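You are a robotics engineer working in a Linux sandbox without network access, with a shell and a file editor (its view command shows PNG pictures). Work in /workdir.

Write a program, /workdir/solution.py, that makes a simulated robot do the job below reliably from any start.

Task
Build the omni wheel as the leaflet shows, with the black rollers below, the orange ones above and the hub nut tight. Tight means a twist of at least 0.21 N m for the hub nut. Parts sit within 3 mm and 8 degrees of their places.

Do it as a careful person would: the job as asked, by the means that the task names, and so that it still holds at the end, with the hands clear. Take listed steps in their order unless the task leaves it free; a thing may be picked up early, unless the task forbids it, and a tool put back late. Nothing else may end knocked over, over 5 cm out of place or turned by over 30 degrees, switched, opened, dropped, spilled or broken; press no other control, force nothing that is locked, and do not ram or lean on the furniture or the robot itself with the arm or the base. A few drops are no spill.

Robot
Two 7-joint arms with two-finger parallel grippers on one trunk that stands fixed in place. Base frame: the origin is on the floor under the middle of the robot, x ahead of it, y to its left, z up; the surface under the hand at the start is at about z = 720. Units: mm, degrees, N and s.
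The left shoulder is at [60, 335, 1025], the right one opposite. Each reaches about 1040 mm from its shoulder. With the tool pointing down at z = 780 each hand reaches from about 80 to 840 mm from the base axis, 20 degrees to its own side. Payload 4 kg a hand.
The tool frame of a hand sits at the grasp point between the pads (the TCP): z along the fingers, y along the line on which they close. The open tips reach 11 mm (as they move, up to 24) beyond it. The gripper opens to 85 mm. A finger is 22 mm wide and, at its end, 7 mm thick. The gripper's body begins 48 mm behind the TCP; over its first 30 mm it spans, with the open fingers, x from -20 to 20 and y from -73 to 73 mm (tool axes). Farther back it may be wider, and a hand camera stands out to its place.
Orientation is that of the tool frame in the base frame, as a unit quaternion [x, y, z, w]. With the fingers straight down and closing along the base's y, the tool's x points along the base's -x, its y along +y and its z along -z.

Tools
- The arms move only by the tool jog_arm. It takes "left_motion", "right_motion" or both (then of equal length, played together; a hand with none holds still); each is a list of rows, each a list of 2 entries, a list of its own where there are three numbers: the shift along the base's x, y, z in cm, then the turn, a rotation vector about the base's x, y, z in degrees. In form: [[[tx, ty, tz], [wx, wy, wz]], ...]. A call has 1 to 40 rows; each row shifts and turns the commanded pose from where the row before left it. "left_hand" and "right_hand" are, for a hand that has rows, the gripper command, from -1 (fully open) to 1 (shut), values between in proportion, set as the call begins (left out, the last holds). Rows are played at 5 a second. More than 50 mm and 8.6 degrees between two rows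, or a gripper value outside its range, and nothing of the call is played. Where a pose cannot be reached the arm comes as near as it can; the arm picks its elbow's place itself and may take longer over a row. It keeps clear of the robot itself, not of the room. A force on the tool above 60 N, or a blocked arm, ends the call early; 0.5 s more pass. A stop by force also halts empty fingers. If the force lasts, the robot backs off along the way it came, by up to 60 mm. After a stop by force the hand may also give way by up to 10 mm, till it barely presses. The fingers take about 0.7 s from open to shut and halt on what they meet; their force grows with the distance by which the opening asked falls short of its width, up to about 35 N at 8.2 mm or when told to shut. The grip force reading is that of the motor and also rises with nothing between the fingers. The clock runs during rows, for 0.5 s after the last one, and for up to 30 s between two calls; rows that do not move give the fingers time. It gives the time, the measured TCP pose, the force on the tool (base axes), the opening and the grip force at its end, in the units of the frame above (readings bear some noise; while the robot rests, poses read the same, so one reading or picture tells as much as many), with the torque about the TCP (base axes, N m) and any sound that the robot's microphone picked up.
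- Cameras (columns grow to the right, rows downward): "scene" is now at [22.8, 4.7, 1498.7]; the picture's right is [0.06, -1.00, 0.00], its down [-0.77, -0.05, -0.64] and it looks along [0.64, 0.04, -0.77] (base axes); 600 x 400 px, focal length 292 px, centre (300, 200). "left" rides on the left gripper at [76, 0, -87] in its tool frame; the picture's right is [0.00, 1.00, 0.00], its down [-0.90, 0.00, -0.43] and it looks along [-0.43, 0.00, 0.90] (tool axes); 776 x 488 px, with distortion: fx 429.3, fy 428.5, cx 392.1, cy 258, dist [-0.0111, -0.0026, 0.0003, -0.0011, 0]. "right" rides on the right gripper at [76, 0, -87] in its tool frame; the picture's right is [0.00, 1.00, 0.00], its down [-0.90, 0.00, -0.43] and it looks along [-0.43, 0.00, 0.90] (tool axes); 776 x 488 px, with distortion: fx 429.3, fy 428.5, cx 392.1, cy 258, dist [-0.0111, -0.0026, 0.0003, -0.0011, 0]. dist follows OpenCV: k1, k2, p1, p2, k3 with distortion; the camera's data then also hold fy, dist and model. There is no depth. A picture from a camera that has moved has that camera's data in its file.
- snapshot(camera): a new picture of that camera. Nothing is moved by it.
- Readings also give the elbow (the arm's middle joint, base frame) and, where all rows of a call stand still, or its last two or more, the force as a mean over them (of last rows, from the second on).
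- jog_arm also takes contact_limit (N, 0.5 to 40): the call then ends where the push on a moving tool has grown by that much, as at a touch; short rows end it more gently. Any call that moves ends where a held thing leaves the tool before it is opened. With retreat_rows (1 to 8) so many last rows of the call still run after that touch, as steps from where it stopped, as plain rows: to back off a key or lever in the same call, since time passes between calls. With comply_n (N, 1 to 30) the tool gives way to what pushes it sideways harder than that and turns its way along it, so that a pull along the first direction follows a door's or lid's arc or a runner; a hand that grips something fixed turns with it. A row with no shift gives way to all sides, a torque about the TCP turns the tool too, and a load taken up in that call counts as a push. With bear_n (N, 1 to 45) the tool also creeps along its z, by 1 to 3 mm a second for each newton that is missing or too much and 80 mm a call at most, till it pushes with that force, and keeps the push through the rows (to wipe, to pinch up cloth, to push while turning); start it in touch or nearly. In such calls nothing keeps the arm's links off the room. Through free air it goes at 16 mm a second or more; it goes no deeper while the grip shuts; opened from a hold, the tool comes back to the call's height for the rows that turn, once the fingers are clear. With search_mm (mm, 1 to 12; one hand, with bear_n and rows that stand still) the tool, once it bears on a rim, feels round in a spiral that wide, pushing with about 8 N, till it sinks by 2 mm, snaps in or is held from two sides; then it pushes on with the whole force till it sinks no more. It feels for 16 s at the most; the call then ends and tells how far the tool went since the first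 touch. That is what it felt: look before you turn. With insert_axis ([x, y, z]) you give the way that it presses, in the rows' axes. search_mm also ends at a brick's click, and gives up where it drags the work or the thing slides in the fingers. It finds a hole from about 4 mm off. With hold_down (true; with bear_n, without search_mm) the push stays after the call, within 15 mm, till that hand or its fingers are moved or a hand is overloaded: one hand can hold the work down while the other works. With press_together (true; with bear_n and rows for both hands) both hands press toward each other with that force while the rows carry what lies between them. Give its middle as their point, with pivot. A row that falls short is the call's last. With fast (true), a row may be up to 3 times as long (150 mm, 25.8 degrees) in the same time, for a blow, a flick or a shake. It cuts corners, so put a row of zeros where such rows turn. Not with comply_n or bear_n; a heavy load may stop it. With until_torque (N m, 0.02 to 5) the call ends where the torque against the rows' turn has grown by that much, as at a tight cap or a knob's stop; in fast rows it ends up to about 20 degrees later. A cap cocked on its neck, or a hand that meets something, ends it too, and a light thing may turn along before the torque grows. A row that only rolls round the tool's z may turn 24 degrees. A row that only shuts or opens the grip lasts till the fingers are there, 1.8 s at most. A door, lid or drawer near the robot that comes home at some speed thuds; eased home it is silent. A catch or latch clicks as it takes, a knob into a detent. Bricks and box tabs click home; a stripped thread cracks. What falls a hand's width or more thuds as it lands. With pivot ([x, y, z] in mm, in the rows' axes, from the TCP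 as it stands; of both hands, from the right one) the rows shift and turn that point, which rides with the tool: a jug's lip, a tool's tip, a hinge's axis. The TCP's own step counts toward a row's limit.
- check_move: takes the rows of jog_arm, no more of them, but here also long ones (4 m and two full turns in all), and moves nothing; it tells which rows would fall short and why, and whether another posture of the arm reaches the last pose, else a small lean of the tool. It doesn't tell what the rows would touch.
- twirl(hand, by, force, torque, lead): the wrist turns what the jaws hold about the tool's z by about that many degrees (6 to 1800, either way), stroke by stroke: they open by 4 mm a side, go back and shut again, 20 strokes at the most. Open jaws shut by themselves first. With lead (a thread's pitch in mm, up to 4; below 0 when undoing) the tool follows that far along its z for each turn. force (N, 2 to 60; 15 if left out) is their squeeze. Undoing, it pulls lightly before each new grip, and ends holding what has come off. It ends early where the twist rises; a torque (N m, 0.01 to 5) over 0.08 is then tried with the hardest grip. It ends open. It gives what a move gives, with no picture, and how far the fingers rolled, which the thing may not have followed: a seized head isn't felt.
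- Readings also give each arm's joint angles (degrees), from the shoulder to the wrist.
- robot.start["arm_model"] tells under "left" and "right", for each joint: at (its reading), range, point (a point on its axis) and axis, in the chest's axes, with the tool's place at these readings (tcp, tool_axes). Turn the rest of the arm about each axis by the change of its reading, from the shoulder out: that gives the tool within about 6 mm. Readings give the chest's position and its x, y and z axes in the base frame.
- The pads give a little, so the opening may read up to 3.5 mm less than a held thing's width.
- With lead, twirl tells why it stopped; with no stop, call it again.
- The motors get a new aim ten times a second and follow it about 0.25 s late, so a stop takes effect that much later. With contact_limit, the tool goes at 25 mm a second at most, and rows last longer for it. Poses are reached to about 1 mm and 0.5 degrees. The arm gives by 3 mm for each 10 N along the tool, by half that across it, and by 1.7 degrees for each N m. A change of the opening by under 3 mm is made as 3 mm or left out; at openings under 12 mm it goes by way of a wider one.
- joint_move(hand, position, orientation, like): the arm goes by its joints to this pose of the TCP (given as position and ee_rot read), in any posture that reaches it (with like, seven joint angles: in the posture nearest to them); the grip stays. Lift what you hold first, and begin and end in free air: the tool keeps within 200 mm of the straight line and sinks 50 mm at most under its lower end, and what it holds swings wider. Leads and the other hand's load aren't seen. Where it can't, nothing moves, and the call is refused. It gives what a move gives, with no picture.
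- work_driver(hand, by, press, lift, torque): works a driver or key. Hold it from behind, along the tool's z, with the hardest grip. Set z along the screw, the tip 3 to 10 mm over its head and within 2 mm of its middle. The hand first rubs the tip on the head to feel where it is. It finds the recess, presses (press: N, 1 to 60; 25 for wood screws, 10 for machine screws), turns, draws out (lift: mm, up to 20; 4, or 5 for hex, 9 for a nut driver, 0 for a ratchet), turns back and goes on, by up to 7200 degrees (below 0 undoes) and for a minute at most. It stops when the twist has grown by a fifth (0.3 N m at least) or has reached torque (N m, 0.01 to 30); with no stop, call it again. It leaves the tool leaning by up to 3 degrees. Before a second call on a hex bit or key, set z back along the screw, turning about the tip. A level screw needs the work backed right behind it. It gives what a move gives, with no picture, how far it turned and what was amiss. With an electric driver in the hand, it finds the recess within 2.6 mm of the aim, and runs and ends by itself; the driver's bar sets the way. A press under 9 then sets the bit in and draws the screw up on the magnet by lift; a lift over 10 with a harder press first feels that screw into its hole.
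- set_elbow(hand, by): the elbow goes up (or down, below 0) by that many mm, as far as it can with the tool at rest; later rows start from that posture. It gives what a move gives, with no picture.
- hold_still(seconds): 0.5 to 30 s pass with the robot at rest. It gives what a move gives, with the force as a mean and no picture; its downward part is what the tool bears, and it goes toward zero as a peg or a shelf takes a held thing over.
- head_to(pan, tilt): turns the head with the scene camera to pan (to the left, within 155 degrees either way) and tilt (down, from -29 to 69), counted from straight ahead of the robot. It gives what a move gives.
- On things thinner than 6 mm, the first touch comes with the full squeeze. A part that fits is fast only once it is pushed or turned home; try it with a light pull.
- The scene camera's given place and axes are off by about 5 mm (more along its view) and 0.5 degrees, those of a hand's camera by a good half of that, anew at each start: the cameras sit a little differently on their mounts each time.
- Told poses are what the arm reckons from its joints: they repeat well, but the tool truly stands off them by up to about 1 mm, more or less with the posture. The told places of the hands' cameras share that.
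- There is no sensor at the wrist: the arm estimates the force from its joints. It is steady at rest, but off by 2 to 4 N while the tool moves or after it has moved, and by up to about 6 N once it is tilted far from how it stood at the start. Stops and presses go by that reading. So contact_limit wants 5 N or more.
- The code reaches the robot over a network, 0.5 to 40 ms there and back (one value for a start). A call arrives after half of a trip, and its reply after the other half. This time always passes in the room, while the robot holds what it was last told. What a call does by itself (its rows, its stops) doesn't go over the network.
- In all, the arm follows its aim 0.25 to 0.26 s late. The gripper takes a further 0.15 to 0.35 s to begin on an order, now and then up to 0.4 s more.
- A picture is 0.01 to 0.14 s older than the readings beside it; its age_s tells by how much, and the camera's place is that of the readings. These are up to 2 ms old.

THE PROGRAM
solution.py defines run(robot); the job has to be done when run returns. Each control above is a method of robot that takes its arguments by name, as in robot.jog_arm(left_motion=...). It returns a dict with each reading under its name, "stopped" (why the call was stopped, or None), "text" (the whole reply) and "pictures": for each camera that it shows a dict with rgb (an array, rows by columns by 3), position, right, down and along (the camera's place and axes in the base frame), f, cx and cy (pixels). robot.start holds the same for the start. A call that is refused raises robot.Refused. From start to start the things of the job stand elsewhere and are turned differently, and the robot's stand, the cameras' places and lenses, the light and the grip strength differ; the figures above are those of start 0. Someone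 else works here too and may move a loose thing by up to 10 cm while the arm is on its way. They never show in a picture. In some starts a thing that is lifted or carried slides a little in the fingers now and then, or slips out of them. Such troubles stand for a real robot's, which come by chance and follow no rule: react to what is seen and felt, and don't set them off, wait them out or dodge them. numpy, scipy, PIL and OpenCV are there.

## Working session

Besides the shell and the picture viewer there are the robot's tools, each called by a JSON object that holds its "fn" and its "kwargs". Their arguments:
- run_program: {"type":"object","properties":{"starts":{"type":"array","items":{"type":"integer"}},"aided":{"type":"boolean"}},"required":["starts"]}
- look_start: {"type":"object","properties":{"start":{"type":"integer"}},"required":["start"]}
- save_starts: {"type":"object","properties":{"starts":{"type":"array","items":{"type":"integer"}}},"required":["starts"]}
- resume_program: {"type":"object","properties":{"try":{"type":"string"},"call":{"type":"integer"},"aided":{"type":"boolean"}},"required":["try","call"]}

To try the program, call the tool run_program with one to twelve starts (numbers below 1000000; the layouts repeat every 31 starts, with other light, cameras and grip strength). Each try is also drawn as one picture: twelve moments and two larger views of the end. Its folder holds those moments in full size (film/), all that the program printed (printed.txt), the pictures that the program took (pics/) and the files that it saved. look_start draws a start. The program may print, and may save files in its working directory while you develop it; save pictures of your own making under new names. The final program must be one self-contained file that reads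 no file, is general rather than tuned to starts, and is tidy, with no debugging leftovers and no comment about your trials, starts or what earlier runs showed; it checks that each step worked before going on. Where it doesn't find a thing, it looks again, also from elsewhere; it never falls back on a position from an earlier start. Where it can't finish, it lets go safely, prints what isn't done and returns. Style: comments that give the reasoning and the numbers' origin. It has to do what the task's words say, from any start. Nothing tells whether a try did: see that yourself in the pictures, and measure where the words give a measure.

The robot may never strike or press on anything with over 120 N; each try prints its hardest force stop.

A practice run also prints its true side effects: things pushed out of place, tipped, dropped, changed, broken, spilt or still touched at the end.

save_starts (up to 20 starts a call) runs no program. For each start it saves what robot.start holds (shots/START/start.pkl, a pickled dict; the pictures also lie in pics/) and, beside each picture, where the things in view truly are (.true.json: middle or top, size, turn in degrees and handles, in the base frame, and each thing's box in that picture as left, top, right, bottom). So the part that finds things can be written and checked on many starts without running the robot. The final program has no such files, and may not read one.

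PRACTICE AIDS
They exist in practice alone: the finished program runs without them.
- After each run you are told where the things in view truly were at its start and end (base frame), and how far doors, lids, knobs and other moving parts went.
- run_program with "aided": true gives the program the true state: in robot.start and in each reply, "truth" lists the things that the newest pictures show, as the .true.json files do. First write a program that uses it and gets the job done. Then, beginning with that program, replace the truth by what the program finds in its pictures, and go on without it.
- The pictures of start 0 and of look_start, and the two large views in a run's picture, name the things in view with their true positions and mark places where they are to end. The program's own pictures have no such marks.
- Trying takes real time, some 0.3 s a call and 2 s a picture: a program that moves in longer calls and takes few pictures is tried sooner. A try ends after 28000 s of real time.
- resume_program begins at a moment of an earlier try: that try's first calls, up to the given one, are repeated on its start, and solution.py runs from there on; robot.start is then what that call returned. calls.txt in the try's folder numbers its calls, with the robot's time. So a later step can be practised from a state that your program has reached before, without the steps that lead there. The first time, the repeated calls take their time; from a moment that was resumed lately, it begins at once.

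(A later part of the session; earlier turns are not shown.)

```bash
cd /workdir && cat src/p2_vision.py
```

```text
# ---------------------------------------------------------------- pictures

def told_camera(picture):
    axes = Rotation.from_matrix(np.c_[picture["right"], picture["down"], picture["along"]])
    return pose(picture["position"], axes.as_matrix())


class View:
    """A picture and the camera that took it.

    A hand camera is placed by the tool's pose and its measured `mount` on the tool, since
    its told place is several millimetres off.
    """

    def __init__(self, picture, tool=None, mount=None, opening=None):
        self.rgb = np.ascontiguousarray(picture["rgb"])
        self.smooth = cv2.GaussianBlur(self.rgb.astype(np.float32), (0, 0), 0.7)
        self.frame = told_camera(picture) if tool is None else tool @ mount
        self.focal = np.array([picture["f"], picture.get("fy", picture["f"])])
        self.centre = np.array([picture["cx"], picture["cy"]]) - 0.5  # pixel middles are whole numbers here
        self.dist = np.array(picture.get("dist", np.zeros(5)), float)
        self.tool, self.opening = tool, opening
        self.fingers = []
        if tool is not None:
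            shape, drawn = finger_shape(opening)
            self.fingers = [(shape, tool @ drawn)]

    @property
    def eye(self):
        return self.frame[:3, 3]

    @cached_property
    def colours(self):
        """Log red over green, log blue over green and log brightness, less those of the green mat.

        That takes out the light and the camera's colour cast.
        """
        logs = np.log(self.smooth + 8)  # 8: keeps the grain of dark pixels small
        values = np.dstack([logs[..., 0] - logs[..., 1], logs[..., 2] - logs[..., 1], logs.mean(2)])
        usual = np.array([-0.35, -0.21, 4.76])  # the mat, over many lights
        green = norm(values[..., :2] - usual[:2], axis=2) < 0.2
        return values - (np.median(values[green], 0) if green.mean() > 0.01 else usual)

    @cached_property
    def finger_mask(self):
        return self.silhouette(self.fingers)

    def silhouette(self, bodies):
        rows, columns = self.rgb.shape[:2]
        pixels = np.mgrid[2:rows:4, 2:columns:4][::-1].transpose(1, 2, 0)
        covered = self.hidden(self.eye + 900 * self.rays(pixels), bodies).reshape(pixels.shape[:2])
        return cv2.resize(cv2.dilate(covered.astype(np.uint8), None), (columns, rows)) > 0

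    def sample(self, image, points):
        """An image's values where the points (rows x columns x 3) show."""
        return cv2.remap(image.astype(np.float32), self.project(points).astype(np.float32), None, cv2.INTER_LINEAR)

    @cached_property
    def slopes(self):
        """Blurred, saturating strength (0 to 1) of edges in eight directions."""
        dx, dy = (cv2.Sobel(self.smooth, -1, *order, scale=1 / 8) for order in ((1, 0), (0, 1)))
        total = norm(np.sqrt(dx ** 2 + dy ** 2), axis=2)
        across = [norm(dx * np.cos(angle) + dy * np.sin(angle), axis=2) for angle in np.arange(8) * np.pi / 8]
        return np.stack([cv2.GaussianBlur(np.clip((total - 2) / 10, 0, 1) * (slope / (total + 1e-6)) ** 4, (0, 0), 1.0)
                         for slope in across])

    def project(self, points):
        local = (np.asarray(points, float) - self.eye) @ self.frame[:3, :3]
        depth = np.maximum(local[..., 2], 1.0)
        x, y = local[..., 0] / depth, local[..., 1] / depth
        k1, k2, p1, p2, k3 = self.dist
        r2 = np.minimum(x * x + y * y, 2.0)  # the lens model holds within the picture only
        gain = 1 + r2 * (k1 + r2 * (k2 + r2 * k3))
        return np.stack([x * gain + 2 * p1 * x * y + p2 * (r2 + 2 * x * x),
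                         y * gain + p1 * (r2 + 2 * y * y) + 2 * p2 * x * y], -1) * self.focal + self.centre

    def rays(self, pixels):
        matrix = np.array([[self.focal[0], 0, self.centre[0]], [0, self.focal[1], self.centre[1]], [0, 0, 1]])
        flat = cv2.undistortPoints(np.array(pixels, float).reshape(-1, 1, 2), matrix, self.dist).reshape(-1, 2)
        return np.c_[flat, np.ones(len(flat))] @ self.frame[:3, :3].T

    def on_level(self, pixels, z):
        """Where the pixels' rays meet the level plane at height z."""
        rays = self.rays(pixels)
        return self.eye + rays * ((z - self.eye[2]) / np.minimum(rays[:, 2], -1e-3))[:, None]

    def within(self, pixels, margin=4):
        size = np.array(self.rgb.shape[1::-1])
        return ((pixels > margin) & (pixels < size - 1 - margin)).all(-1)

    def hidden(self, points, bodies):
        result = np.zeros(len(points), bool)
        for shape, frame in bodies:
            back = inv(frame)
            result[~result] = shape.hides(apply(back, points[~result]), apply(back, self.eye))
        return result

    def visible_edges(self, bodies, screens):
        """Edge samples of the bodies in plain sight, with the edges' normals in the picture."""
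        points, tangents = [], []
        for shape, frame in bodies:
            local, along = shape.edges(apply(inv(frame), self.eye))
            points.append(apply(frame, local))
            tangents.append(along @ frame[:3, :3].T)
        points, tangents = np.vstack(points), np.vstack(tangents)
        pixels = self.project(points)
        along = self.project(points + tangents) - pixels
        length = norm(along, axis=1)
        keep = self.within(pixels) & (length > 0.3 * np.median(length))  # not seen end on
        keep[keep] = ~self.hidden(points[keep], bodies + screens)
        return points[keep], along[keep, ::-1] * [1, -1] / length[keep, None]

    def nearest_edges(self, pixels, normals, reach):
        """Offset (px) along each normal to the best colour step within reach, and a weight for it."""
        steps = np.arange(-reach - 1.5, reach + 1.51, 0.5)
        sideways = normals[:, ::-1] * [1, -1]
        spots = (pixels[:, None, None] + normals[:, None, None] * steps[:, None, None]
                 + sideways[:, None, None] * np.array([-1.2, 0, 1.2])[:, None])
        spots = spots.reshape(len(pixels), -1, 2).astype(np.float32)
        colours = cv2.remap(self.smooth, spots, None, cv2.INTER_CUBIC, borderMode=cv2.BORDER_REPLICATE)
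        colours = colours.reshape(len(pixels), len(steps), 3, 3).mean(2)
        slope = norm(colours[:, 2:] - colours[:, :-2], axis=2)
        before, here, after, steps = slope[:, :-2], slope[:, 1:-1], slope[:, 2:], steps[2:-2]
        merit = np.where((here >= before) & (here > after), np.sqrt(here) * np.exp(-(steps / reach) ** 2), 0)
        best = np.arange(len(pixels)), merit.argmax(1)
        bend = np.minimum(before[best] - 2 * here[best] + after[best], -1e-6)
        offsets = steps[best[1]] + np.clip(0.25 * (before[best] - after[best]) / bend, -0.25, 0.25)
        # Grain makes steps of up to 3 levels a pixel; from 13 on it is surely an edge.
        return offsets, np.clip((here[best] - 3) / 10, 0, 1) * (merit[best] > 0)

    def edge_strength(self, pixels, normals):
        layer = np.round(np.arctan2(normals[:, 1], normals[:, 0]) / np.pi * 8).astype(int) % 8
        spots = np.clip(np.round(pixels).astype(int), 0, np.array(self.rgb.shape[1::-1]) - 1)
        return self.slopes[layer, spots[..., 1], spots[..., 0]]


def placed(parts, frame):
    return [(shape, frame @ relative) for shape, relative in parts]


def alone(shape):
    return [(shape, np.eye(4))]


def search(view, parts, trials, moves, screens=()):
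    """Tries the parts' edges in all trial poses, each at all moves (n x 3); returns the best pose."""
    best, best_score = trials[0], 0.0
    for trial in trials:
        points, normals = view.visible_edges(placed(parts, trial), list(screens))
        if len(points) < 20:
            continue
        stride = 1 + len(points) // 300
        scores = view.edge_strength(view.project(points[::stride] + moves[:, None]), normals[::stride]).mean(1)
        if scores.max() > best_score:
            best, best_score = shift(*moves[scores.argmax()]) @ trial, scores.max()
    return best


def grid(*spans, step):
    axes = [np.arange(-round(span / step), round(span / step) + 1) * step for span in spans]
    return np.stack(np.meshgrid(*axes), -1).reshape(-1, len(spans))


def fit(views, parts, frame, spread, screens=(), reaches=(4, 2.5, 1.5, 1.5), expected=None, axes=np.eye(3)):
    """Lays the edges of rigidly joined parts onto those in the pictures.

    `spread` is how far the pose may be expected to differ from `expected` (else from the first
    guess): three shifts and three turns along `axes`. Returns the pose and the share of the
    visible edges that were found within a pixel.
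    """
    expected = frame if expected is None else expected
    stiffness = np.diag(1 / np.array(spread, float) ** 2)
    share = 0.0
    for reach in reaches:
        rows, offsets, weights = [], [], []
        for view in views:
            points, normals = view.visible_edges(placed(parts, frame), list(screens))
            if len(points) < 12:
                continue
            pixels = view.project(points)
            offset, weight = view.nearest_edges(pixels, normals, reach)
            motions = [*axes.T, *(np.cross(np.radians(axis), points - frame[:3, 3]) for axis in axes.T)]
            rows.append(np.stack([((view.project(points + 0.01 * motion) - pixels) * normals).sum(1) / 0.01
                                  for motion in motions], 1))
            offsets.append(offset)
            weights.append(weight)
        if not rows:
            return frame, 0.0
        rows, offsets, weights = np.vstack(rows), np.concatenate(offsets), np.concatenate(weights)
        strayed = np.r_[(frame[:3, 3] - expected[:3, 3]) @ axes, turn_between(expected, frame) @ axes]
        step = np.zeros(6)
        for _ in range(8):
            # Neighbouring samples err together, so each counts as good to one pixel only.
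            robust = weights / (1 + ((offsets - rows @ step) / (reach / 3)) ** 2)
            step = np.linalg.solve(rows.T @ (rows * robust[:, None]) + stiffness,
                                   rows.T @ (robust * offsets) - stiffness @ strayed)
        share = np.mean((abs(offsets - rows @ step) < 1) * np.minimum(3 * weights, 1))
        frame = pose(frame[:3, 3] + axes @ step[:3], spin(axes @ step[3:]) @ frame[:3, :3])
    return frame, share


def find_mount(views, told):
    """A hand camera's true pose on the tool, from where its own open pads show.

    The views are all treated as taken from one tool pose, so that only the pads agree.
    """
    pads = [pad_shape(views[0].opening)]
    # A camera is said to sit about 3 mm off, more along its view: search three to four times that.
    moves = (grid(9, 9, 0, step=0.6)[:, None] + grid(0, 0, 13, step=1.3)).reshape(-1, 3) @ told[:3, :3].T
    scores = np.zeros(len(moves))
    for view in views:
        view.frame = told
        points, normals = view.visible_edges(pads, [])
        for some in np.array_split(np.arange(len(moves)), 20):
            scores[some] += view.edge_strength(view.project(points[::2] + moves[some, None]), normals[::2]).mean(1)
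    seen, share = fit(views, pads, shift(*moves[scores.argmax()]), (20, 20, 20, 0.15, 0.15, 0.15))
    return inv(seen) @ told, share
```

```bash
cd /workdir && cat src/p3_things.py
```

```text
# ---------------------------------------------------------------- finding things

@dataclass(frozen=True, eq=False)
class Kind:
    """A kind of part. Its frame has z up as it lies on the mat; a roller's axle is along x."""
    name: str
    parts: list       # shapes, with their poses in that frame
    colour: tuple     # middle of its colour, see View.colours
    shades: tuple     # range of its brightness
    rest: float       # height of the origin over what it lies on
    patch: tuple      # height and radius of the disc that its colour fills
    period: float     # the turn after which it looks the same; 0 if it is round
    radius: float     # of the room that it takes up on the mat
    width: float = 0  # between the pads
    grip: float = 0   # height of the pads' lowest point over the origin

    @cached_property
    def skin(self):
        """Points just under its surface, evenly spread."""
        shape, drawn = self.parts[0]
        points = np.random.default_rng(0).uniform(shape.points.min(0) - 2, shape.points.max(0) + 2, (6000, 3))
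        return apply(drawn, points[abs(shape.distance(points) + 0.8) < 0.6][:150])


# Colours are medians over pictures in all kinds of light. The pads reach 4.5 mm past a roller's
# axle; they stay just clear of the face round a hub, and of what a ring is set on.
NEUTRAL, DARK, LIGHT = (0.36, 0.2), (-2.5, -0.25), (-0.25, 0.9)
BLACK_ROLLER = Kind("black roller", [(ROLLER, turn("y", 90))], NEUTRAL, DARK, ROLLER_RADIUS, (2, 10), 180,
                    ROLLER_LENGTH / 2, 2 * ROLLER_RADIUS, -4.5)
ORANGE_ROLLER = replace(BLACK_ROLLER, name="orange roller", colour=(0.98, -0.52), shades=(-1.2, 0.6))
BASE_PLATE = Kind("spindle plate", alone(BASE), NEUTRAL, LIGHT, 0, (4, 29), 60, RIM)
MIDDLE_PLATE = Kind("middle plate", alone(MIDDLE), (-0.15, 0.71), (-1.6, 0.4), 0, (14, 40), 60,
                    RIM, 2 * HUB_RADIUS, 13.5)
COVER_PLATE = Kind("cover plate", alone(COVER), NEUTRAL, LIGHT, 0, (10, 29), 60, RIM, 2 * HUB_RADIUS, 10.6)
THRUST_COLLAR = Kind("thrust collar", alone(COLLAR), (1.41, 0.02), (-1.6, 0.2), 0, (7, 16), 60,
                     COLLAR_RADIUS, 2 * COLLAR_RADIUS, 1.5)
HUB_NUT = Kind("hub nut", alone(NUT), NEUTRAL, DARK, 0, (10, 16), 0, NUT_RADIUS, 2 * NUT_RADIUS, 4.5)
ROLLERS, PLATES, RINGS = (BLACK_ROLLER, ORANGE_ROLLER), (MIDDLE_PLATE, COVER_PLATE), (THRUST_COLLAR, HUB_NUT)

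# A part that is really there shows two thirds or more of its edges, a wrong pose hardly half.
FOUND = 0.55


@dataclass(eq=False)
class Thing:
    kind: Kind
    frame: np.ndarray
    share: float = 1.0  # of its edges that were found

    @property
    def place(self):
        return self.frame[:3, 3]

    @property
    def bodies(self):
        return placed(self.kind.parts, self.frame)

    def overlaps(self, other):
        return norm(self.place[:2] - other.place[:2]) < 0.8 * (self.kind.patch[1] + other.kind.patch[1])

    def turned_like(self, frame):
        """Of the frames that describe this thing equally well, the one nearest to the given frame."""
        angle = azimuth(frame[:3, 0] @ self.frame[:3, :3])
        return self.frame @ turn("z", angle - (wrap(angle, self.kind.period) if self.kind.period else 0))


def surest(things):
    return max(things, key=lambda thing: thing.share)


def coloured(view, kind):
    """The pixels of a kind's colour. The nearest other one (orange, red) lies 0.7 away, the mat 0.41 from neutral."""
    return ((norm(view.colours[..., :2] - kind.colour, axis=2) < (0.17 if kind.colour == NEUTRAL else 0.33))
            & (view.colours[..., 2] > kind.shades[0]) & (view.colours[..., 2] < kind.shades[1]) & ~view.finger_mask)


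def patches(view, kind, level):
    """Places over the given level where the kind's colour fills a disc of its size."""
    scale, half = 1.5, 260  # a map of 1.5 mm cells that holds all that a hand camera sees sharply enough
    height, radius = kind.patch
    middle = view.on_level([view.centre], level + kind.rest + height)[0]
    plan = middle + grid(half * scale, half * scale, 0, step=scale).reshape(2 * half + 1, -1, 3)
    disc = cv2.getStructuringElement(cv2.MORPH_ELLIPSE, (2 * round(radius / scale) + 1,) * 2)
    filled = cv2.filter2D(view.sample(coloured(view, kind), plan), -1, disc / disc.sum())
    filled = cv2.GaussianBlur(filled, (0, 0), radius / scale / 3)
    peaks = (filled > 0.4) & (filled >= cv2.dilate(filled, np.ones_like(disc)))
    return plan[peaks][np.argsort(-filled[peaks])] - [0, 0, height]


def recognise(view, kind, place, screens=()):
    """Fits a part that lies flat near the place, at that height."""
    screens = view.fingers + list(screens)
    angles = np.arange(0, kind.period, kind.period / 15) if kind.period else [0]
    reach = 3 + kind.patch[1] / 4  # how far a patch's middle strays through shading and slant
    frame = search(view, kind.parts, [shift(*place) @ turn("z", angle) for angle in angles],
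                   grid(reach, reach, 0, step=reach / 8), screens)
    return Thing(kind, *fit([view], kind.parts, frame, (5, 5, 1, 0.2, 0.2, 10 if kind.period else 0.01), screens))


def refit(views, thing, screens):
    """Fits a part that may lean, starting from a pose that is a few millimetres and degrees off."""
    kind, screens = thing.kind, list(screens)
    frame = search(views[0], kind.parts, [thing.frame], grid(3, 3, 0, step=0.5), screens)
    spread = (3, 3, 2, 0.01 if kind in ROLLERS else 5, 5, 8 if kind.period else 0.01)
    return Thing(kind, *fit(views, kind.parts, frame, spread, screens, (7, 5, 4, 2.5, 1.5, 1.5), axes=frame[:3, :3]))


def right_way_up(kind, frame):
    """A roller is the same when spun on its axle, a ring when turned over."""
    if kind in ROLLERS:
        return frame @ turn("x", -np.degrees(np.arctan2(frame[2, 1], frame[2, 2])))
    if kind in RINGS and frame[2, 2] < 0:
        return frame @ shift(z=kind.parts[0][0].points[:, 2].max()) @ turn("x", 180)
    return frame


def locate(views, kind, spot, screens, alike):
    """Finds a part that has tumbled and lies anyhow, within 90 mm of a spot on the mat.

    Random poses are bred until the part's skin falls on its colour in all views, leaving out the
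    known bodies of that colour (`alike`). The edges then decide between the best places.
    """
    random = np.random.default_rng(0)
    masks = [(coloured(view, kind) & ~view.silhouette(alike)).astype(np.float32) for view in views]

    def merits(places, turns, blur):
        points = places[:, None] + kind.skin @ turns.transpose(0, 2, 1)
        inside = sum(view.sample(cv2.GaussianBlur(mask, (0, 0), blur), points).mean(1)
                     for view, mask in zip(views, masks))
        sunk = np.maximum(spot[2] - 1 - points[..., 2].min(1), 0)
        return inside - 0.05 * sunk - (kind in PLATES) * (turns[:, 2, 2] < 0.3)

    places = spot + random.uniform((-90, -90, 0), (90, 90, STUD_TOP + 5), (20000, 3))
    turns = Rotation.random(len(places), random).as_matrix()
    first = merits(places, turns, 8)
    things = []
    for _ in range(5):
        best = np.argsort(-first)[:40]
        best = best[norm(places[best] - places[best[0]], axis=1) < kind.radius]
        first[norm(places - places[best[0]], axis=1) < 0.7 * kind.radius] = -np.inf
        some_places, some_turns = places[best], turns[best]
        for step in np.geomspace(6, 0.4, 14):
            parents = random.integers(len(some_places), size=600)
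            some_places = some_places[parents] + random.normal(0, step / 2, (600, 3))
            some_turns = spin(random.normal(0, np.degrees(step / kind.radius), (600, 3))) @ some_turns[parents]
            best = np.argsort(-merits(some_places, some_turns, 1 + step))[:30]
            some_places, some_turns = some_places[best], some_turns[best]
        frame = right_way_up(kind, pose(some_places[0], some_turns[0]))
        yaws = range(0, 60, 10) if kind is THRUST_COLLAR else [0]  # its outline does not tell its hexagon's turn
        things += [refit(views, Thing(kind, frame @ turn("z", yaw)), screens) for yaw in yaws]
    return surest(things)
```

```bash
cd /workdir && cat src/p4_arm.py src/p9_debug.py
```

```text
# ---------------------------------------------------------------- arms

class Trouble(Exception):
    """A step did not work out as it should."""


DOWN = turn("y", 180)                          # fingers down, the camera on the robot's side
UPPER_ARM, FOREARM, HAND = 421.0, 314.0, 309.6  # between the joints' axes, from the arm model
STILL = [[0, 0, 0], [0, 0, 0]]


def lean_and_yaw(tool):
    """Splits an orientation into the shortest lean from straight down, and a turn before that."""
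    axis = np.cross([0, 0, -1], tool[:3, 2])
    lean = axis / max(norm(axis), 1e-9) * np.degrees(np.arcsin(min(norm(axis), 1)))
    return lean, azimuth((spin(-lean) @ tool[:3, :3] @ DOWN[:3, :3].T)[:, 0])


def row(step, rotation=(0, 0, 0)):
    return [[float(mm) / 10 for mm in step], [float(degrees) for degrees in rotation]]


def rows_along(way, pace):
    """A straight shift in equal rows of at most `pace` mm."""
    count = max(1, int(np.ceil(norm(way) / pace)))
    return [row(np.array(way) / count)] * count


class Arm:
    def __init__(self, robot, readings, side):
        self.robot, self.readings, self.side = robot, readings, side
        self.outward = 1 if side == "left" else -1
        self.shoulder = np.array(readings["chest position"]) + [60, 335 * self.outward, 0]
        self.told_mount = self.mount = inv(self.tool) @ told_camera(readings["pictures"][side])
        self.aim = self.tool  # the commanded pose, which rows start from; it is not told, so it is tracked
        self.parked = False
        self.load = None      # the held part, with its frame relative to the tool

    def read(self, name):
        return np.array(self.readings[f"{self.side}_{name}"], float)

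    @property
    def tool(self):
        return pose(self.read("position"), Rotation.from_quat(self.read("ee_rot")).as_matrix())

    @property
    def opening(self):
        return float(self.read("opening"))

    def call(self, control, **arguments):
        reply = getattr(self.robot, control)(**arguments)
        self.readings.update(reply)
        trace(self, control, arguments, reply)  # DEBUG
        return reply

    def jog(self, rows, opening=None, **options):
        """Plays the rows; returns why they were stopped, or None."""
        if opening is not None:
            options[f"{self.side}_hand"] = float(np.clip(1 - (opening + 0.3) / 42.5, -1, 1))
        self.parked = False
        stopped = None
        while rows and not stopped:
            some, rows = rows[:40], rows[40:]
            stopped = self.call("jog_arm", **{f"{self.side}_motion": some}, **options)["stopped"]
            for step, rotation in some:
                self.aim = pose(self.aim[:3, 3] + 10 * np.array(step), spin(rotation) @ self.aim[:3, :3])
        if stopped and "row's line" in stopped and not np.any([step[:2] for step, _ in some]):
            self.aim[2, 3] = self.tool[2, 3]
        elif stopped:
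            self.aim = self.tool
        if self.load and self.opening < self.load.kind.width - 6:
            raise Trouble(f"the {self.load.kind.name} slipped out of the fingers")
        return stopped

    def heed_reading(self):
        """In free air the readings scatter round the commanded pose, so they keep its track true."""
        error, angle = self.tool[:3, 3] - self.aim[:3, 3], turn_between(self.aim, self.tool)
        gain = 0.25 if norm(error) < 2 else 1
        self.aim = pose(self.aim[:3, 3] + gain * error, spin(gain * angle) @ self.aim[:3, :3])

    def view(self, picture):
        # The camera's axes are told with more digits than the tool's quaternion.
        tool = pose(self.read("position"), (told_camera(picture) @ inv(self.told_mount))[:3, :3])
        return View(picture, tool, self.mount, self.opening)

    def look(self):
        return self.view(self.call("snapshot", camera=self.side)["pictures"][self.side])

    def posture(self, tool, swivel=15.0):
        """The wrist's distance from the shoulder and its twist, bend and roll at a tool pose.

        The arm picks its elbow's place itself; it keeps it up and `swivel` degrees outward.
        """
        span = tool[:3, 3] - HAND * tool[:3, 2] - self.shoulder
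        reach = norm(span)
        along = span / reach
        up = np.array([0, 0, 1]) - along * along[2]
        up = spin(-self.outward * swivel * along) @ up / norm(up)
        slope = np.arccos(np.clip((FOREARM ** 2 + reach ** 2 - UPPER_ARM ** 2) / (2 * FOREARM * reach), -1, 1))
        forearm = along * np.cos(slope) - up * np.sin(slope)
        under = -along * np.sin(slope) - up * np.cos(slope)
        twist = azimuth([tool[:3, 2] @ under, tool[:3, 2] @ np.cross(forearm, under)])
        bend = np.degrees(np.arccos(np.clip(forearm @ tool[:3, 2], -1, 1)))
        return reach, twist, bend, azimuth(forearm @ tool[:3, :2])

    def strain(self, tool):
        """0 for an easy pose, about 1 for each limit that it comes close to.

        The limits: a straight arm (735 mm), a straight or folded wrist (0, 117), the roll's
        ends (175), and the other arm's side.
        """
        strains = []
        for swivel in (0, 35):
            reach, twist, bend, roll = self.posture(tool, swivel)
            across = -self.outward * min(tool[1, 3], tool[1, 3] - HAND * tool[1, 2], key=lambda y: self.outward * y)
            excess = [(reach - 660) / 50, (reach - 715) / 5, (40 - bend) / 35, (bend - 95) / 12,
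                      (abs(twist) - 70) / 70, (abs(roll) - 140) / 25, (across - 100) / 150]
            strains.append((np.maximum(excess, 0) ** 2).sum())
        return max(strains)

    def rows_between(self, start, end, pace):
        """A straight way on which the hand turns round the side that its roll joint allows."""
        (lean, yaw), (last_lean, last_yaw) = lean_and_yaw(start), lean_and_yaw(end)
        roll = self.posture(end)[3] - self.posture(start)[3]
        by = roll + wrap(last_yaw - yaw - roll)
        if abs(wrap(by)) < 15:  # no full circle for a small correction
            by = wrap(by)
        way = end[:3, 3] - start[:3, 3]
        count = int(np.ceil(max(norm(way) / pace, (abs(by) + norm(last_lean - lean)) / 8, 1)))
        frames = [pose(rotation=spin(lean + t * (last_lean - lean))) @ turn("z", yaw + t * by)
                  for t in np.linspace(0, 1, count + 1)]
        return [row(way / count, turn_between(one, other)) for one, other in zip(frames, frames[1:])]

    def move(self, *stops, opening=None, pace=35.0):
        """Goes through free air by way of the given tool poses, and comes to rest."""
        way = [self.aim, *stops]
        rows = [one for start, end in zip(way, way[1:]) for one in self.rows_between(start, end, pace)]
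        last = np.array(rows.pop())
        stopped = self.jog(rows + [(last * share).tolist() for share in (0.65, 0.35)] + [STILL] * 2, opening)
        self.heed_reading()
        if stopped:
            raise Trouble(f"the {self.side} arm was {stopped}")
        if norm(self.tool[:3, 3] - stops[-1][:3, 3]) > 6 or norm(turn_between(self.tool, stops[-1])) > 3:
            raise Trouble(f"the {self.side} arm does not reach {np.round(stops[-1][:3, 3])}")

    def line_up(self, target, tolerance):
        """Brings the TCP within the tolerance of the vertical through the target.

        The joints go in steps of about 0.1 degrees, which leaves the TCP up to 0.7 mm off, and
        small shifts do not help. A slight rocking of the hand makes the steps fall differently.
        """
        self.move(target, pace=6)
        for attempt in range(16):
            if norm(self.tool[:2, 3] - target[:2, 3]) < tolerance * (1 + attempt / 12):
                break
            rocked = pose(target[:3, 3], spin([*turned((0.15, 0), 137.5 * attempt), 0]) @ target[:3, :3])
            self.jog([row(rocked[:3, 3] - self.aim[:3, 3], turn_between(self.aim, rocked)), STILL])
            self.heed_reading()

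    def lower(self, floor, pace=1.2, limit=7):
        """Goes straight down until the TCP is at that height or touches; returns how far it fell short."""
        self.jog(rows_along([0, 0, floor - self.aim[2, 3]], pace), contact_limit=limit)
        return self.tool[2, 3] - floor

    def release(self, spare):
        width, self.load = self.load.kind.width, None
        self.jog([STILL], opening=width + spare)


# DEBUG helpers
np.set_printoptions(suppress=True, linewidth=200, precision=2)
COUNT = [0, 0]
def six(T): return np.r_[T[:3, 3], Rotation.from_matrix(T[:3, :3]).as_rotvec(degrees=True)]
def log(*a): print(f"[{COUNT[1]}]", *[round(float(x), 2) if isinstance(x, (float, np.floating)) else x for x in a], flush=True)
def trace(arm, control, arguments, reply):
    COUNT[1] += 1
    with open("trace.txt", "a") as f:
        m = arguments.get(arm.side + "_motion")
        extra = {k: v for k, v in arguments.items() if not k.endswith("_motion")}
        print(COUNT[1], arm.side[0], control, len(m) if m else "", extra, "t", reply.get("time"), arm.read("position"), "F", arm.read("wrist_force"), "M", arm.read("moment"),
              "o", arm.opening, "J", arm.read("joint angles").round().astype(int), "model", np.round(arm.posture(arm.tool)).astype(int), "E", arm.read("elbow").round().astype(int), (reply.get("stopped") or "")[:150], file=f)
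        if control not in ("jog_arm", "snapshot") or "search_mm" in arguments: print("   ", reply["text"].split("time:")[0][:600], file=f)
def show(v, groups, label, screens=(), full=False):
    import pickle
    COUNT[0] += 1
    name = f"v{COUNT[0]:03d}_{label}"
    uvs = [v.project(v.visible_edges(g, v.fingers + [s for s in screens if not any(s is b for b in g)])[0]) for g in groups]
    im = v.rgb.astype(float); im = (255 * np.clip(im / np.percentile(im, 99.5), 0, 1) ** .75).astype(np.uint8)
    im = cv2.resize(im, None, fx=2, fy=2, interpolation=cv2.INTER_CUBIC)
    for uv, col in zip(uvs, [(255, 0, 0), (255, 255, 0), (0, 255, 255), (255, 0, 255)] * 9):
        for p in (uv + .5) * 2 - .5: cv2.circle(im, (int(round(p[0])), int(round(p[1]))), 1, col, -1)
    cv2.putText(im, name, (4, 18), 0, 0.6, (255, 255, 0), 1)
    cv2.imwrite(name + ".jpg", im[:, :, ::-1], [cv2.IMWRITE_JPEG_QUALITY, 85])
    ok, png = cv2.imencode(".png", v.rgb)
    pickle.dump(dict(png=png, frame=v.frame, focal=v.focal, centre=v.centre, dist=v.dist, tool=v.tool, opening=v.opening,
                     groups=[[f for s, f in g] for g in groups]), open(name + ".pkl", "wb"))
KINDS = {k.name: k for k in (*LOOSE_KINDS, BASE_PLATE)}
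def pack(v):
    if isinstance(v, Thing): return ("THING", v.kind.name, v.frame, v.share)
    if isinstance(v, list): return [pack(x) for x in v]
    return v
def unpack(v):
    if isinstance(v, tuple) and len(v) == 4 and isinstance(v[0], str) and v[0] == "THING": return Thing(KINDS[v[1]], v[2], v[3])
    if isinstance(v, list): return [unpack(x) for x in v]
    return v
def checkpoint(job):
    import pickle
    d = dict(job={k: pack(v) for k, v in vars(job).items() if k not in ("robot", "arms")},
             arms=[{k: pack(v) for k, v in vars(a).items() if k not in ("robot", "readings")} for a in job.arms],
             readings={k: v for k, v in job.arms[0].readings.items() if k not in ("pictures", "truth")})
    pickle.dump(d, open(f"state{COUNT[1]}.pkl", "wb"))
def restore(robot, run, call):
    import pickle, glob
    d = pickle.load(open(glob.glob(f"/workdir/runs/{run}*/state{call}.pkl")[0], "rb"))
    job = Job.__new__(Job); job.robot = robot; job.arms = []
    vars(job).update({k: unpack(v) for k, v in d["job"].items()})
    readings = dict(d["readings"]); readings.update(robot.start)
    for a in d["arms"]:
        arm = Arm.__new__(Arm); arm.robot, arm.readings = robot, readings
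        vars(arm).update({k: unpack(v) for k, v in a.items()}); job.arms.append(arm)
    COUNT[1] = call
    return job
```

```bash
cd /workdir && cat src/p5_job.py
```

```text
# ---------------------------------------------------------------- the job

TABLE = 720.0    # as the task gives it
BOARD = 20.0     # the board under the mat, as a first guess of the mat's height
SPARE = 9.0      # the fingers come down this much wider than a part
CLEAR = 88.0     # fingertips or a held part this far over the mat pass the stud
SEATED = 4.0     # a seated roller's axle lies this far below the posts' tops
ORDER = [BLACK_ROLLER] * 6 + [MIDDLE_PLATE] + [ORANGE_ROLLER] * 6 + [COVER_PLATE, THRUST_COLLAR, HUB_NUT]
HEIGHTS = {MIDDLE_PLATE: MIDDLE_HEIGHT, COVER_PLATE: COVER_HEIGHT, THRUST_COLLAR: COLLAR_HEIGHT, HUB_NUT: NUT_HEIGHT}


def up(by, frame):
    return shift(z=by) @ frame


def upright(frame):
    return shift(*frame[:3, 3]) @ turn("z", azimuth(frame[:, 0]))


def overlap(one, other):
    return norm(one.place[:2] - other.place[:2]) < 0.8 * (one.kind.patch[1] + other.kind.patch[1])


def grasp(kind, pitch):
    """The tool's pose in a part's frame, closing along its y.

    A pitch above 0 leans the hand away from its camera. The lower round corner of the pads
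    (radius 5.5) is put on the part's middle, so that they bear on as much of its height as can be.
    """
    side = -5.5 * np.clip(pitch / 15, -1, 1)
    height = kind.grip + 5.5 + (5.5 - abs(side)) * abs(np.sin(np.radians(pitch)))
    return shift(z=height) @ turn("y", pitch) @ DOWN @ shift(-side, 0, 5.5 - tip_reach(kind.width))


class Job:
    def __init__(self, robot):
        readings = dict(robot.start)
        self.robot = robot
        self.arms = [Arm(robot, readings, side) for side in ("left", "right")]
        self.level = TABLE + BOARD
        self.loose = []      # things seen lying about
        self.wheel = None    # the spindle plate's pose
        self.stack = []      # plates on the shaft, with frames relative to the spindle plate
        self.seated = []     # rollers in their slots, likewise

    # ------------------------------------------------------------ looking

    def find_mat(self, picture):
        view = View(picture)
        green = (norm(view.colours[..., :2], axis=2) < 0.15).astype(np.uint8)
        outlines = cv2.findContours(cv2.morphologyEx(green, cv2.MORPH_OPEN, np.ones((3, 3))),
                                    cv2.RETR_EXTERNAL, cv2.CHAIN_APPROX_SIMPLE)[0]
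        points = view.on_level(max(outlines, key=cv2.contourArea), self.level)[:, :2].astype(np.float32)
        self.mat = cv2.boxPoints(cv2.minAreaRect(points))

    def notice(self, view):
        """Adds the parts that a view shows to those known."""
        screens = self.wheel_bodies() if self.wheel is not None else []
        kinds = LOOSE_KINDS if screens else (*LOOSE_KINDS, BASE_PLATE)
        found = [recognise(view, kind, place, screens) for kind in kinds for place in patches(view, kind, self.level)
                 if cv2.pointPolygonTest(self.mat, tuple(place[:2]), True) > -10
                 and not (screens and norm(place[:2] - self.wheel[:2, 3]) < 60)]
        kept = []
        for thing in sorted(found, key=lambda thing: -thing.share):
            if thing.share > 0.6 and not any(overlap(thing, other) for other in kept):
                kept.append(thing)
        self.loose = kept + [old for old in self.loose if not any(overlap(old, new) for new in kept)]
        show(view, [thing.bodies for thing in kept], "notice", full=True)  # DEBUG
        return kept

    def find(self, kind):
        """The known loose parts of a kind; looks for them if there is none."""
        middle = np.array([*self.mat.mean(0), self.level])
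        for offset in (130, -130, None):
            things = [thing for thing in self.loose if thing.kind is kind]
            if things:
                return things
            if offset:
                self.notice(self.look_at(middle + [0, offset, 0], 360)[1])
        raise Trouble(f"no {kind.name} is to be seen")

    def wheel_parts(self):
        return alone(BASE) + [body for plate in self.stack for body in plate.bodies]

    def wheel_screens(self):
        return [(JIG, self.wheel)] + placed([body for roller in self.seated for body in roller.bodies], self.wheel)

    def wheel_bodies(self):
        return placed(self.wheel_parts(), self.wheel) + self.wheel_screens()

    def measure_wheel(self, view, screens=(), spread=(3, 3, 1, 0.3, 0.3, 3)):
        screens = view.fingers + self.wheel_screens() + list(screens)
        frame = search(view, self.wheel_parts(), [self.wheel], grid(4, 4, 0, step=0.5), screens)
        frame, share = fit([view], self.wheel_parts(), frame, spread, screens)
        log("wheel", six(frame), share)  # DEBUG
        if share < 0.5:
            raise Trouble("the wheel is not where it was")
        self.wheel = upright(frame)
        return frame

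    def measure_held(self, arm, view):
        """The held part's pose, which may have slid along the pads or swung between them."""
        kind, expected = arm.load.kind, view.tool @ arm.load.frame
        closing = view.tool[:3, 1]
        axes = Rotation.align_vectors([closing, [0, 0, 1]], np.eye(3)[1:], [np.inf, 1])[0].as_matrix()
        swings = (0,) if kind in (THRUST_COLLAR, HUB_NUT) else (0, -5, 5)
        yaws = np.arange(-7.5, 8, 2.5) if kind.period == 60 else (0,)
        trials = [pose(expected[:3, 3], spin(swing * closing) @ spin([0, 0, yaw]) @ expected[:3, :3])
                  for swing in swings for yaw in yaws]
        found = search(view, kind.parts, trials, (grid(4, 0, 4, step=0.5) + [0, 0, 3]) @ view.tool[:3, :3].T, view.fingers)
        spread = (4, 0.3, 2, 0.01, 3, 0.5) if kind.parts is LYING else (4, 0.3, 2, 0.5, 3 if len(swings) > 1 else 0.3, 5 if kind.period else 0.01)
        frame, share = max((fit([view], kind.parts, guess, spread, view.fingers, expected=expected, axes=axes)
                            for guess in (expected, found)), key=lambda result: result[1])
        log("held", six(inv(expected) @ frame), share)  # DEBUG
        return Thing(kind, frame, share)

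    def viewpoint(self, target, distance, arms=None, slant=0):
        """The arm and tool pose that show a place at ease from that distance, above the fingers."""
        options = []
        for arm in arms or self.arms:
            for yaw in range(0, 360, 30):
                for pitch in (-15, -5, 10, 25):
                    tool = turn("z", yaw) @ turn("y", pitch) @ DOWN
                    camera = tool @ arm.mount
                    tool = shift(*(target - apply(camera, [0, -0.12 * distance, distance]))) @ tool
                    off = np.degrees(np.arccos(-camera[2, 2])) - slant
                    cost = (off / 20) ** 2 + 0.3 * arm.parked + norm(turn_between(arm.tool, tool)) / 300
                    options.append((arm.strain(tool) + cost, arm, tool))
        return min(options, key=lambda option: option[0])[1:]

    def look_at(self, target, distance, arms=None, slant=0):
        arm, tool = self.viewpoint(np.array(target, float), distance, arms, slant)
        self.travel(arm, tool, opening=85)
        return arm, arm.look()

    # ------------------------------------------------------------ moving

    def park(self, arm):
        if not arm.parked:
            spot = shift(330, 500 * arm.outward, self.level + 200) @ turn("z", 90 * arm.outward) @ DOWN
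            arm.move(*self.way_over(arm, spot))
            arm.parked = True

    def way_over(self, arm, target):
        """Up, across and down."""
        hang = max(28, inv(arm.load.frame)[2, 3] + arm.load.kind.rest if arm.load else 0)
        return [up(max(self.level + CLEAR + hang - frame[2, 3], 0), frame) for frame in (arm.aim, target)] + [target]

    def travel(self, arm, target, opening=None):
        for other in self.arms:
            if other is not arm:
                self.park(other)
        arm.move(*self.way_over(arm, target), opening=opening)

    def crowding(self, tool, opening, but):
        """0 where the hand has room at a grasp, 1 where it comes within 2 mm of something."""
        bodies = self.wheel_bodies() + [body for thing in self.loose if thing is not but for body in thing.bodies]
        points = apply(inv(tool), np.vstack([apply(frame, shape.points[::3]) for shape, frame in bodies]))
        points = points[norm(points, axis=1) < 170]
        if not len(points):
            return 0.0
        fingers, drawn = finger_shape(opening)
        room = min(fingers.distance(apply(inv(drawn), points)).min(), PALM.distance(points).min() / 3)
        return max(2 - room / 2, 0) ** 2

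    def pick_cost(self, arm, thing, grip):
        tool = thing.frame @ grip
        return arm.strain(up(60, tool)) + self.crowding(tool, thing.kind.width + SPARE, thing)

    def pick(self, arm, thing, grip):
        """Takes a thing; `grip` is the tool's pose in its frame."""
        kind = thing.kind
        self.travel(arm, up(30, thing.frame @ grip), opening=kind.width + SPARE)
        view = arm.look()
        seen = recognise(view, kind, thing.place, self.wheel_bodies())
        log("seen", kind.name, six(seen.frame), seen.share)  # DEBUG
        show(view, [seen.bodies], "pick")  # DEBUG
        self.loose = [other for other in self.loose if not overlap(other, thing)]
        if seen.share < 0.55:
            raise Trouble(f"the {kind.name} is no longer where it was")
        wanted = azimuth(thing.frame[:, 0])
        yaw = wanted + (wrap(azimuth(seen.frame[:, 0]) - wanted, kind.period) if kind.period else 0)
        frame = shift(*seen.place) @ turn("z", yaw)
        target = frame @ grip
        arm.move(up(20, target))
        short = arm.lower(target[2, 3], pace=2.5)
        arm.jog([STILL], opening=0)
        log("gripped", short, arm.opening, six(inv(target) @ arm.tool))  # DEBUG
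        if abs(arm.opening - kind.width) > 4:
            raise Trouble(f"the fingers missed the {kind.name}")
        held = inv(arm.tool) @ frame
        held[1, 3] = 0  # the pads centre it
        arm.load = Thing(kind, held)

    def aim_at(self, arm, goal, feature):
        """The tool pose that brings the held part to a pose on the wheel, from one picture of both.

        Errors of the camera's place then cancel. `feature` is the point of the wheel that counts.
        """
        view = arm.look()
        held = self.measure_held(arm, view)
        wheel = self.measure_wheel(view, held.bodies)
        show(view, [held.bodies, placed(self.wheel_parts(), wheel)], "hover", screens=held.bodies + self.wheel_screens())  # DEBUG
        return shift(*(apply(wheel, feature) - apply(self.wheel, feature))) @ self.wheel @ goal @ inv(held.frame) @ view.tool

    # ------------------------------------------------------------ steps

    def prepare(self):
        start = self.robot.start["pictures"]
        first_views = [arm.view(start[arm.side]) for arm in self.arms]
        self.find_mat(start["scene"])
        middle = np.array([*self.mat.mean(0), self.level])
        for arm, first in zip(self.arms, first_views):
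            picture = self.look_at(middle + [0, 130 * arm.outward, 0], 380, [arm])[1]
            arm.mount, share = find_mount([first, picture], arm.told_mount)
            log("mount", (arm.mount - arm.told_mount)[:3, 3], share)  # DEBUG
            picture.frame = picture.tool @ arm.mount
            self.notice(picture)
        self.wheel = max((thing for thing in self.loose if thing.kind is BASE_PLATE), key=lambda thing: thing.share).frame
        self.loose = [thing for thing in self.loose if thing.kind is not BASE_PLATE]
        view = self.look_at(self.wheel[:3, 3] + [0, 0, 10], 230)[1]
        self.measure_wheel(view, spread=(5, 5, 5, 0.3, 0.3, 5))
        self.level = self.wheel[2, 3]
        log("loose", [thing.kind.name[:3] for thing in self.loose])  # DEBUG

    def slot(self, angle):
        """A roller's pose with its axle level with the posts' tops, x along the rim, y inward."""
        plate, top = (self.stack[-1].frame, MIDDLE_HEIGHT) if self.stack else (np.eye(4), BASE_HEIGHT)
        return plate @ turn("z", angle) @ shift(SLOT_RADIUS, 0, top) @ turn("z", 90)

    def blocked(self, angle):
        return not self.stack and angle % 180 == 90

    def plan_roller(self, kind, angles, grip):
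        """Matches the rollers to the empty slots so that all can be reached; returns the next move."""
        rollers = self.find(kind)
        picks = {(arm, thing): min((self.pick_cost(arm, thing, turn("z", side) @ grip), side) for side in (0, 180))
                 for arm in self.arms for thing in rollers}
        moves = {}
        for angle in angles:
            outward = 4 if self.stack else 7 if self.blocked(angle) else 9
            for arm in self.arms:
                for way in (0, 180):
                    goal = self.slot(angle) @ turn("x", outward) @ turn("z", way)
                    cost = arm.strain(up(60, self.wheel @ goal @ grip)) + 0.2 * arm.parked
                    for thing in rollers:
                        total, side = cost + picks[arm, thing][0], picks[arm, thing][1]
                        if (angle, thing) not in moves or total < moves[angle, thing][0]:
                            moves[angle, thing] = total, arm, thing, side, angle, goal
        rows, columns = linear_sum_assignment([[moves[angle, thing][0] for thing in rollers] for angle in angles])
        chosen = [moves[angles[i], rollers[j]] for i, j in zip(rows, columns)]
        return min(chosen, key=lambda move: (move[1].parked, move[0]))

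    def fit_roller(self, kind):
        grip = grasp(kind, 33)
        angles = [angle for angle in range(0 if self.stack else 30, 360, 60)
                  if not any(norm(roller.place - self.slot(angle)[:3, 3]) < 10 for roller in self.seated)]
        cost, arm, thing, side, angle, goal = self.plan_roller(kind, angles, grip)
        log("plan", angle, arm.side, round(cost, 2), thing.place, side)  # DEBUG
        self.pick(arm, replace(thing, frame=thing.frame @ turn("z", side)), grip)
        depth = -0.3 if self.blocked(angle) else 1.0
        for attempt in range(5):
            self.travel(arm, up(16, self.wheel @ goal @ grip)) if not attempt else arm.move(up(16, target))
            target = self.aim_at(arm, goal, goal[:3, 3])
            arm.line_up(up(9.5, target), 0.3)
            lined = arm.tool[:3, 3] - target[:3, 3]  # DEBUG
            short = arm.lower(target[2, 3] - depth)
            log("lowered", short, lined, arm.tool[:3, 3] - target[:3, 3], arm.read("wrist_force"))  # DEBUG
            if short < 1.7:
                break
        else:
            raise Trouble(f"the {kind.name} does not go into its slot")
        arm.release(4.5)
        arm.move(up(self.level + CLEAR + 24 - arm.aim[2, 3], arm.aim), pace=20)
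        view = self.look_at(apply(self.wheel, goal[:3, 3] * [0.3, 0.3, 1]), 215, [arm], slant=33)[1]
        self.seated.append(Thing(kind, up(-SEATED, self.slot(angle))))
        wheel = self.measure_wheel(view)
        frames = []  # DEBUG
        for roller in self.seated:
            if roller.kind is kind:
                expected = wheel @ roller.frame
                screens = view.fingers + placed(self.wheel_parts(), wheel)
                frame, share = fit([view], kind.parts, expected, (2, 2, 0.3, 0.01, 2, 3), screens, axes=expected[:3, :3])
                log("   seated", six(inv(expected) @ frame), share)  # DEBUG
                frames.append(placed(kind.parts, frame))  # DEBUG
        show(view, frames, "seated", screens=screens)  # DEBUG

    def seat_height(self):
        return BASE_HEIGHT + sum(HEIGHTS[plate.kind] for plate in self.stack)

    def plan_plate(self, thing, pitches, sides):
        options = []
        for arm in self.arms:
            for pitch in pitches:
                for first in sides:
                    grips = {side: turn("z", side) @ grasp(thing.kind, pitch) for side in range(first, 360, 60)}
                    places = {yaw: up(80, self.wheel @ grips[yaw]) for yaw in grips}
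                    for side, grip in grips.items():
                        cost, roll = self.pick_cost(arm, thing, grip), arm.posture(thing.frame @ grip)[3]
                        options += [(cost + arm.strain(tool) + abs(arm.posture(tool)[3] - roll) / 500 + 0.1 * pitches.index(pitch),
                                     arm, grip, yaw - side, side, pitch) for yaw, tool in places.items()]
        return min(options, key=lambda option: option[0])

    def fit_plate(self, kind):
        thing = self.find(kind)[0]
        pitches = (25, 33, 15) if kind is THRUST_COLLAR else (-8, -14, -20, 0)
        cost, arm, grip, yaw, side, pitch = self.plan_plate(thing, pitches, (30,) if kind is MIDDLE_PLATE else (0, 20, 40))
        log("plan", kind.name, arm.side, round(cost, 2), thing.place, side, yaw, pitch)  # DEBUG
        self.pick(arm, thing, grip)
        goal, top = shift(z=SHAFT_TOP) @ turn("z", yaw), [0, 0, SHAFT_TOP]
        self.travel(arm, up(STUD_TOP - SHAFT_TOP + 8, self.wheel @ goal @ grip))
        target = self.aim_at(arm, goal, top)
        arm.move(up(STUD_TOP - SHAFT_TOP + 4, target))
        for attempt in range(10):
            arm.move(up(2, target), pace=5)
            target = self.aim_at(arm, goal, top)
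            arm.line_up(up(1.5, target), 0.15)
            lined = arm.tool[:3, 3] - target[:3, 3]  # DEBUG
            short = arm.lower(target[2, 3] - 5, pace=0.7)
            log("entered", short, lined, arm.tool[:3, 3] - target[:3, 3], arm.read("wrist_force"))  # DEBUG
            if short < 2:
                break
        else:
            raise Trouble("not entered")
        seat = self.seat_height()
        short = arm.lower(target[2, 3] - SHAFT_TOP + seat, pace=2)
        log("lowered", short, arm.tool[:3, 3] - target[:3, 3], arm.read("wrist_force"))  # DEBUG
        if short > 2:
            raise Trouble("not down")
        arm.release(6)
        arm.move(up(self.level + CLEAR + 24 - arm.aim[2, 3], arm.aim), pace=20)
        view = self.look_at(apply(self.wheel, [0, 0, seat]), 215, [arm], slant=40)[1]
        self.measure_wheel(view, placed(kind.parts, self.wheel @ shift(z=seat)))
        expected = self.wheel @ shift(z=seat)
        frame, share = fit([view], kind.parts, expected, (0.3, 0.3, 2, 1, 1, 3), view.fingers + self.wheel_bodies())
        log("seated", six(inv(expected) @ frame), share)  # DEBUG
        show(view, [placed(kind.parts, frame)], "seated")  # DEBUG
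        self.stack.append(Thing(kind, shift(z=seat) @ turn("z", azimuth((inv(self.wheel) @ frame)[:, 0]))))

    def fit_nut(self, kind):
        thing = self.find(kind)[0]
        cost, arm, grip, yaw, side, pitch = self.plan_plate(thing, (0,), (0, 20, 40))
        log("plan", kind.name, arm.side, round(cost, 2), thing.place, side, yaw, pitch)  # DEBUG
        if cost > 3:
            cost, arm, grip, yaw, side, pitch = self.plan_plate(thing, (25, 33, 15), (0, 20, 40))
            self.pick(arm, thing, grip)
            spot = shift(*(self.wheel[:3, 3] + [-95, 0, 0])) @ turn("z", azimuth(thing.frame[:, 0]))
            self.travel(arm, up(8, spot @ grip))
            held = self.measure_held(arm, arm.look())
            target = spot @ inv(held.frame) @ arm.tool
            arm.move(up(4, target))
            log("put", arm.lower(target[2, 3] - 0.3))
            arm.release(8)
            arm.move(up(40, arm.aim))
            self.loose.append(Thing(kind, spot))
            return
        self.pick(arm, thing, grip)
        goal, top = shift(z=STUD_TOP) @ turn("z", yaw), [0, 0, STUD_TOP]
        self.travel(arm, up(8, self.wheel @ goal @ grip))
        target = self.aim_at(arm, goal, top)
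        arm.move(up(3, target), pace=5)
        target = self.aim_at(arm, goal, top)
        arm.line_up(up(1.5, target), 0.2)
        checkpoint(self)  # DEBUG
        short = arm.lower(target[2, 3] - 6, pace=0.7, limit=5)
        log("nut on", short, arm.tool[:3, 3] - target[:3, 3], arm.read("wrist_force"))
        self.aim_at(arm, goal, top)
        checkpoint(self)  # DEBUG
        for i in range(5):
            r = arm.call("twirl", hand=arm.side, by=720, force=15, torque=0.3, lead=1.25)
            log(r["text"][:500], arm.tool[:3, 3] - target[:3, 3])
            view = arm.look()
            seen = recognise(view, kind, apply(self.wheel, [0, 0, 0]) + [0, 0, STUD_TOP + arm.tool[2, 3] - target[2, 3]], rise=3)
            log("nut", six(inv(self.wheel) @ seen.frame), seen.share)
            show(view, [seen.bodies], "nut")
        self.stack.append(Thing(kind, shift(z=self.seat_height())))

    def work(self):
        failures = 0
        while (done := len(self.seated) + len(self.stack)) < len(ORDER):
            checkpoint(self)  # DEBUG
            kind = ORDER[done]
            try:
                (self.fit_roller if kind.parts is LYING else self.fit_nut if kind is HUB_NUT else self.fit_plate)(kind)
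            except Trouble as trouble:
                print(f"Trying again: {trouble}.")
                failures += 1
                for arm in self.arms:
                    if arm.load and arm.opening > 10 or failures > 5:
                        raise
                    arm.load = None
                    if not arm.parked:
                        arm.move(up(max(self.level + CLEAR + 24 - arm.aim[2, 3], 0), arm.aim))
                        self.notice(self.look_at([*arm.tool[:2, 3], self.level], 330, [arm])[1])


def run(robot):
    job = Job(robot)
    job.prepare()
    job.work()
```

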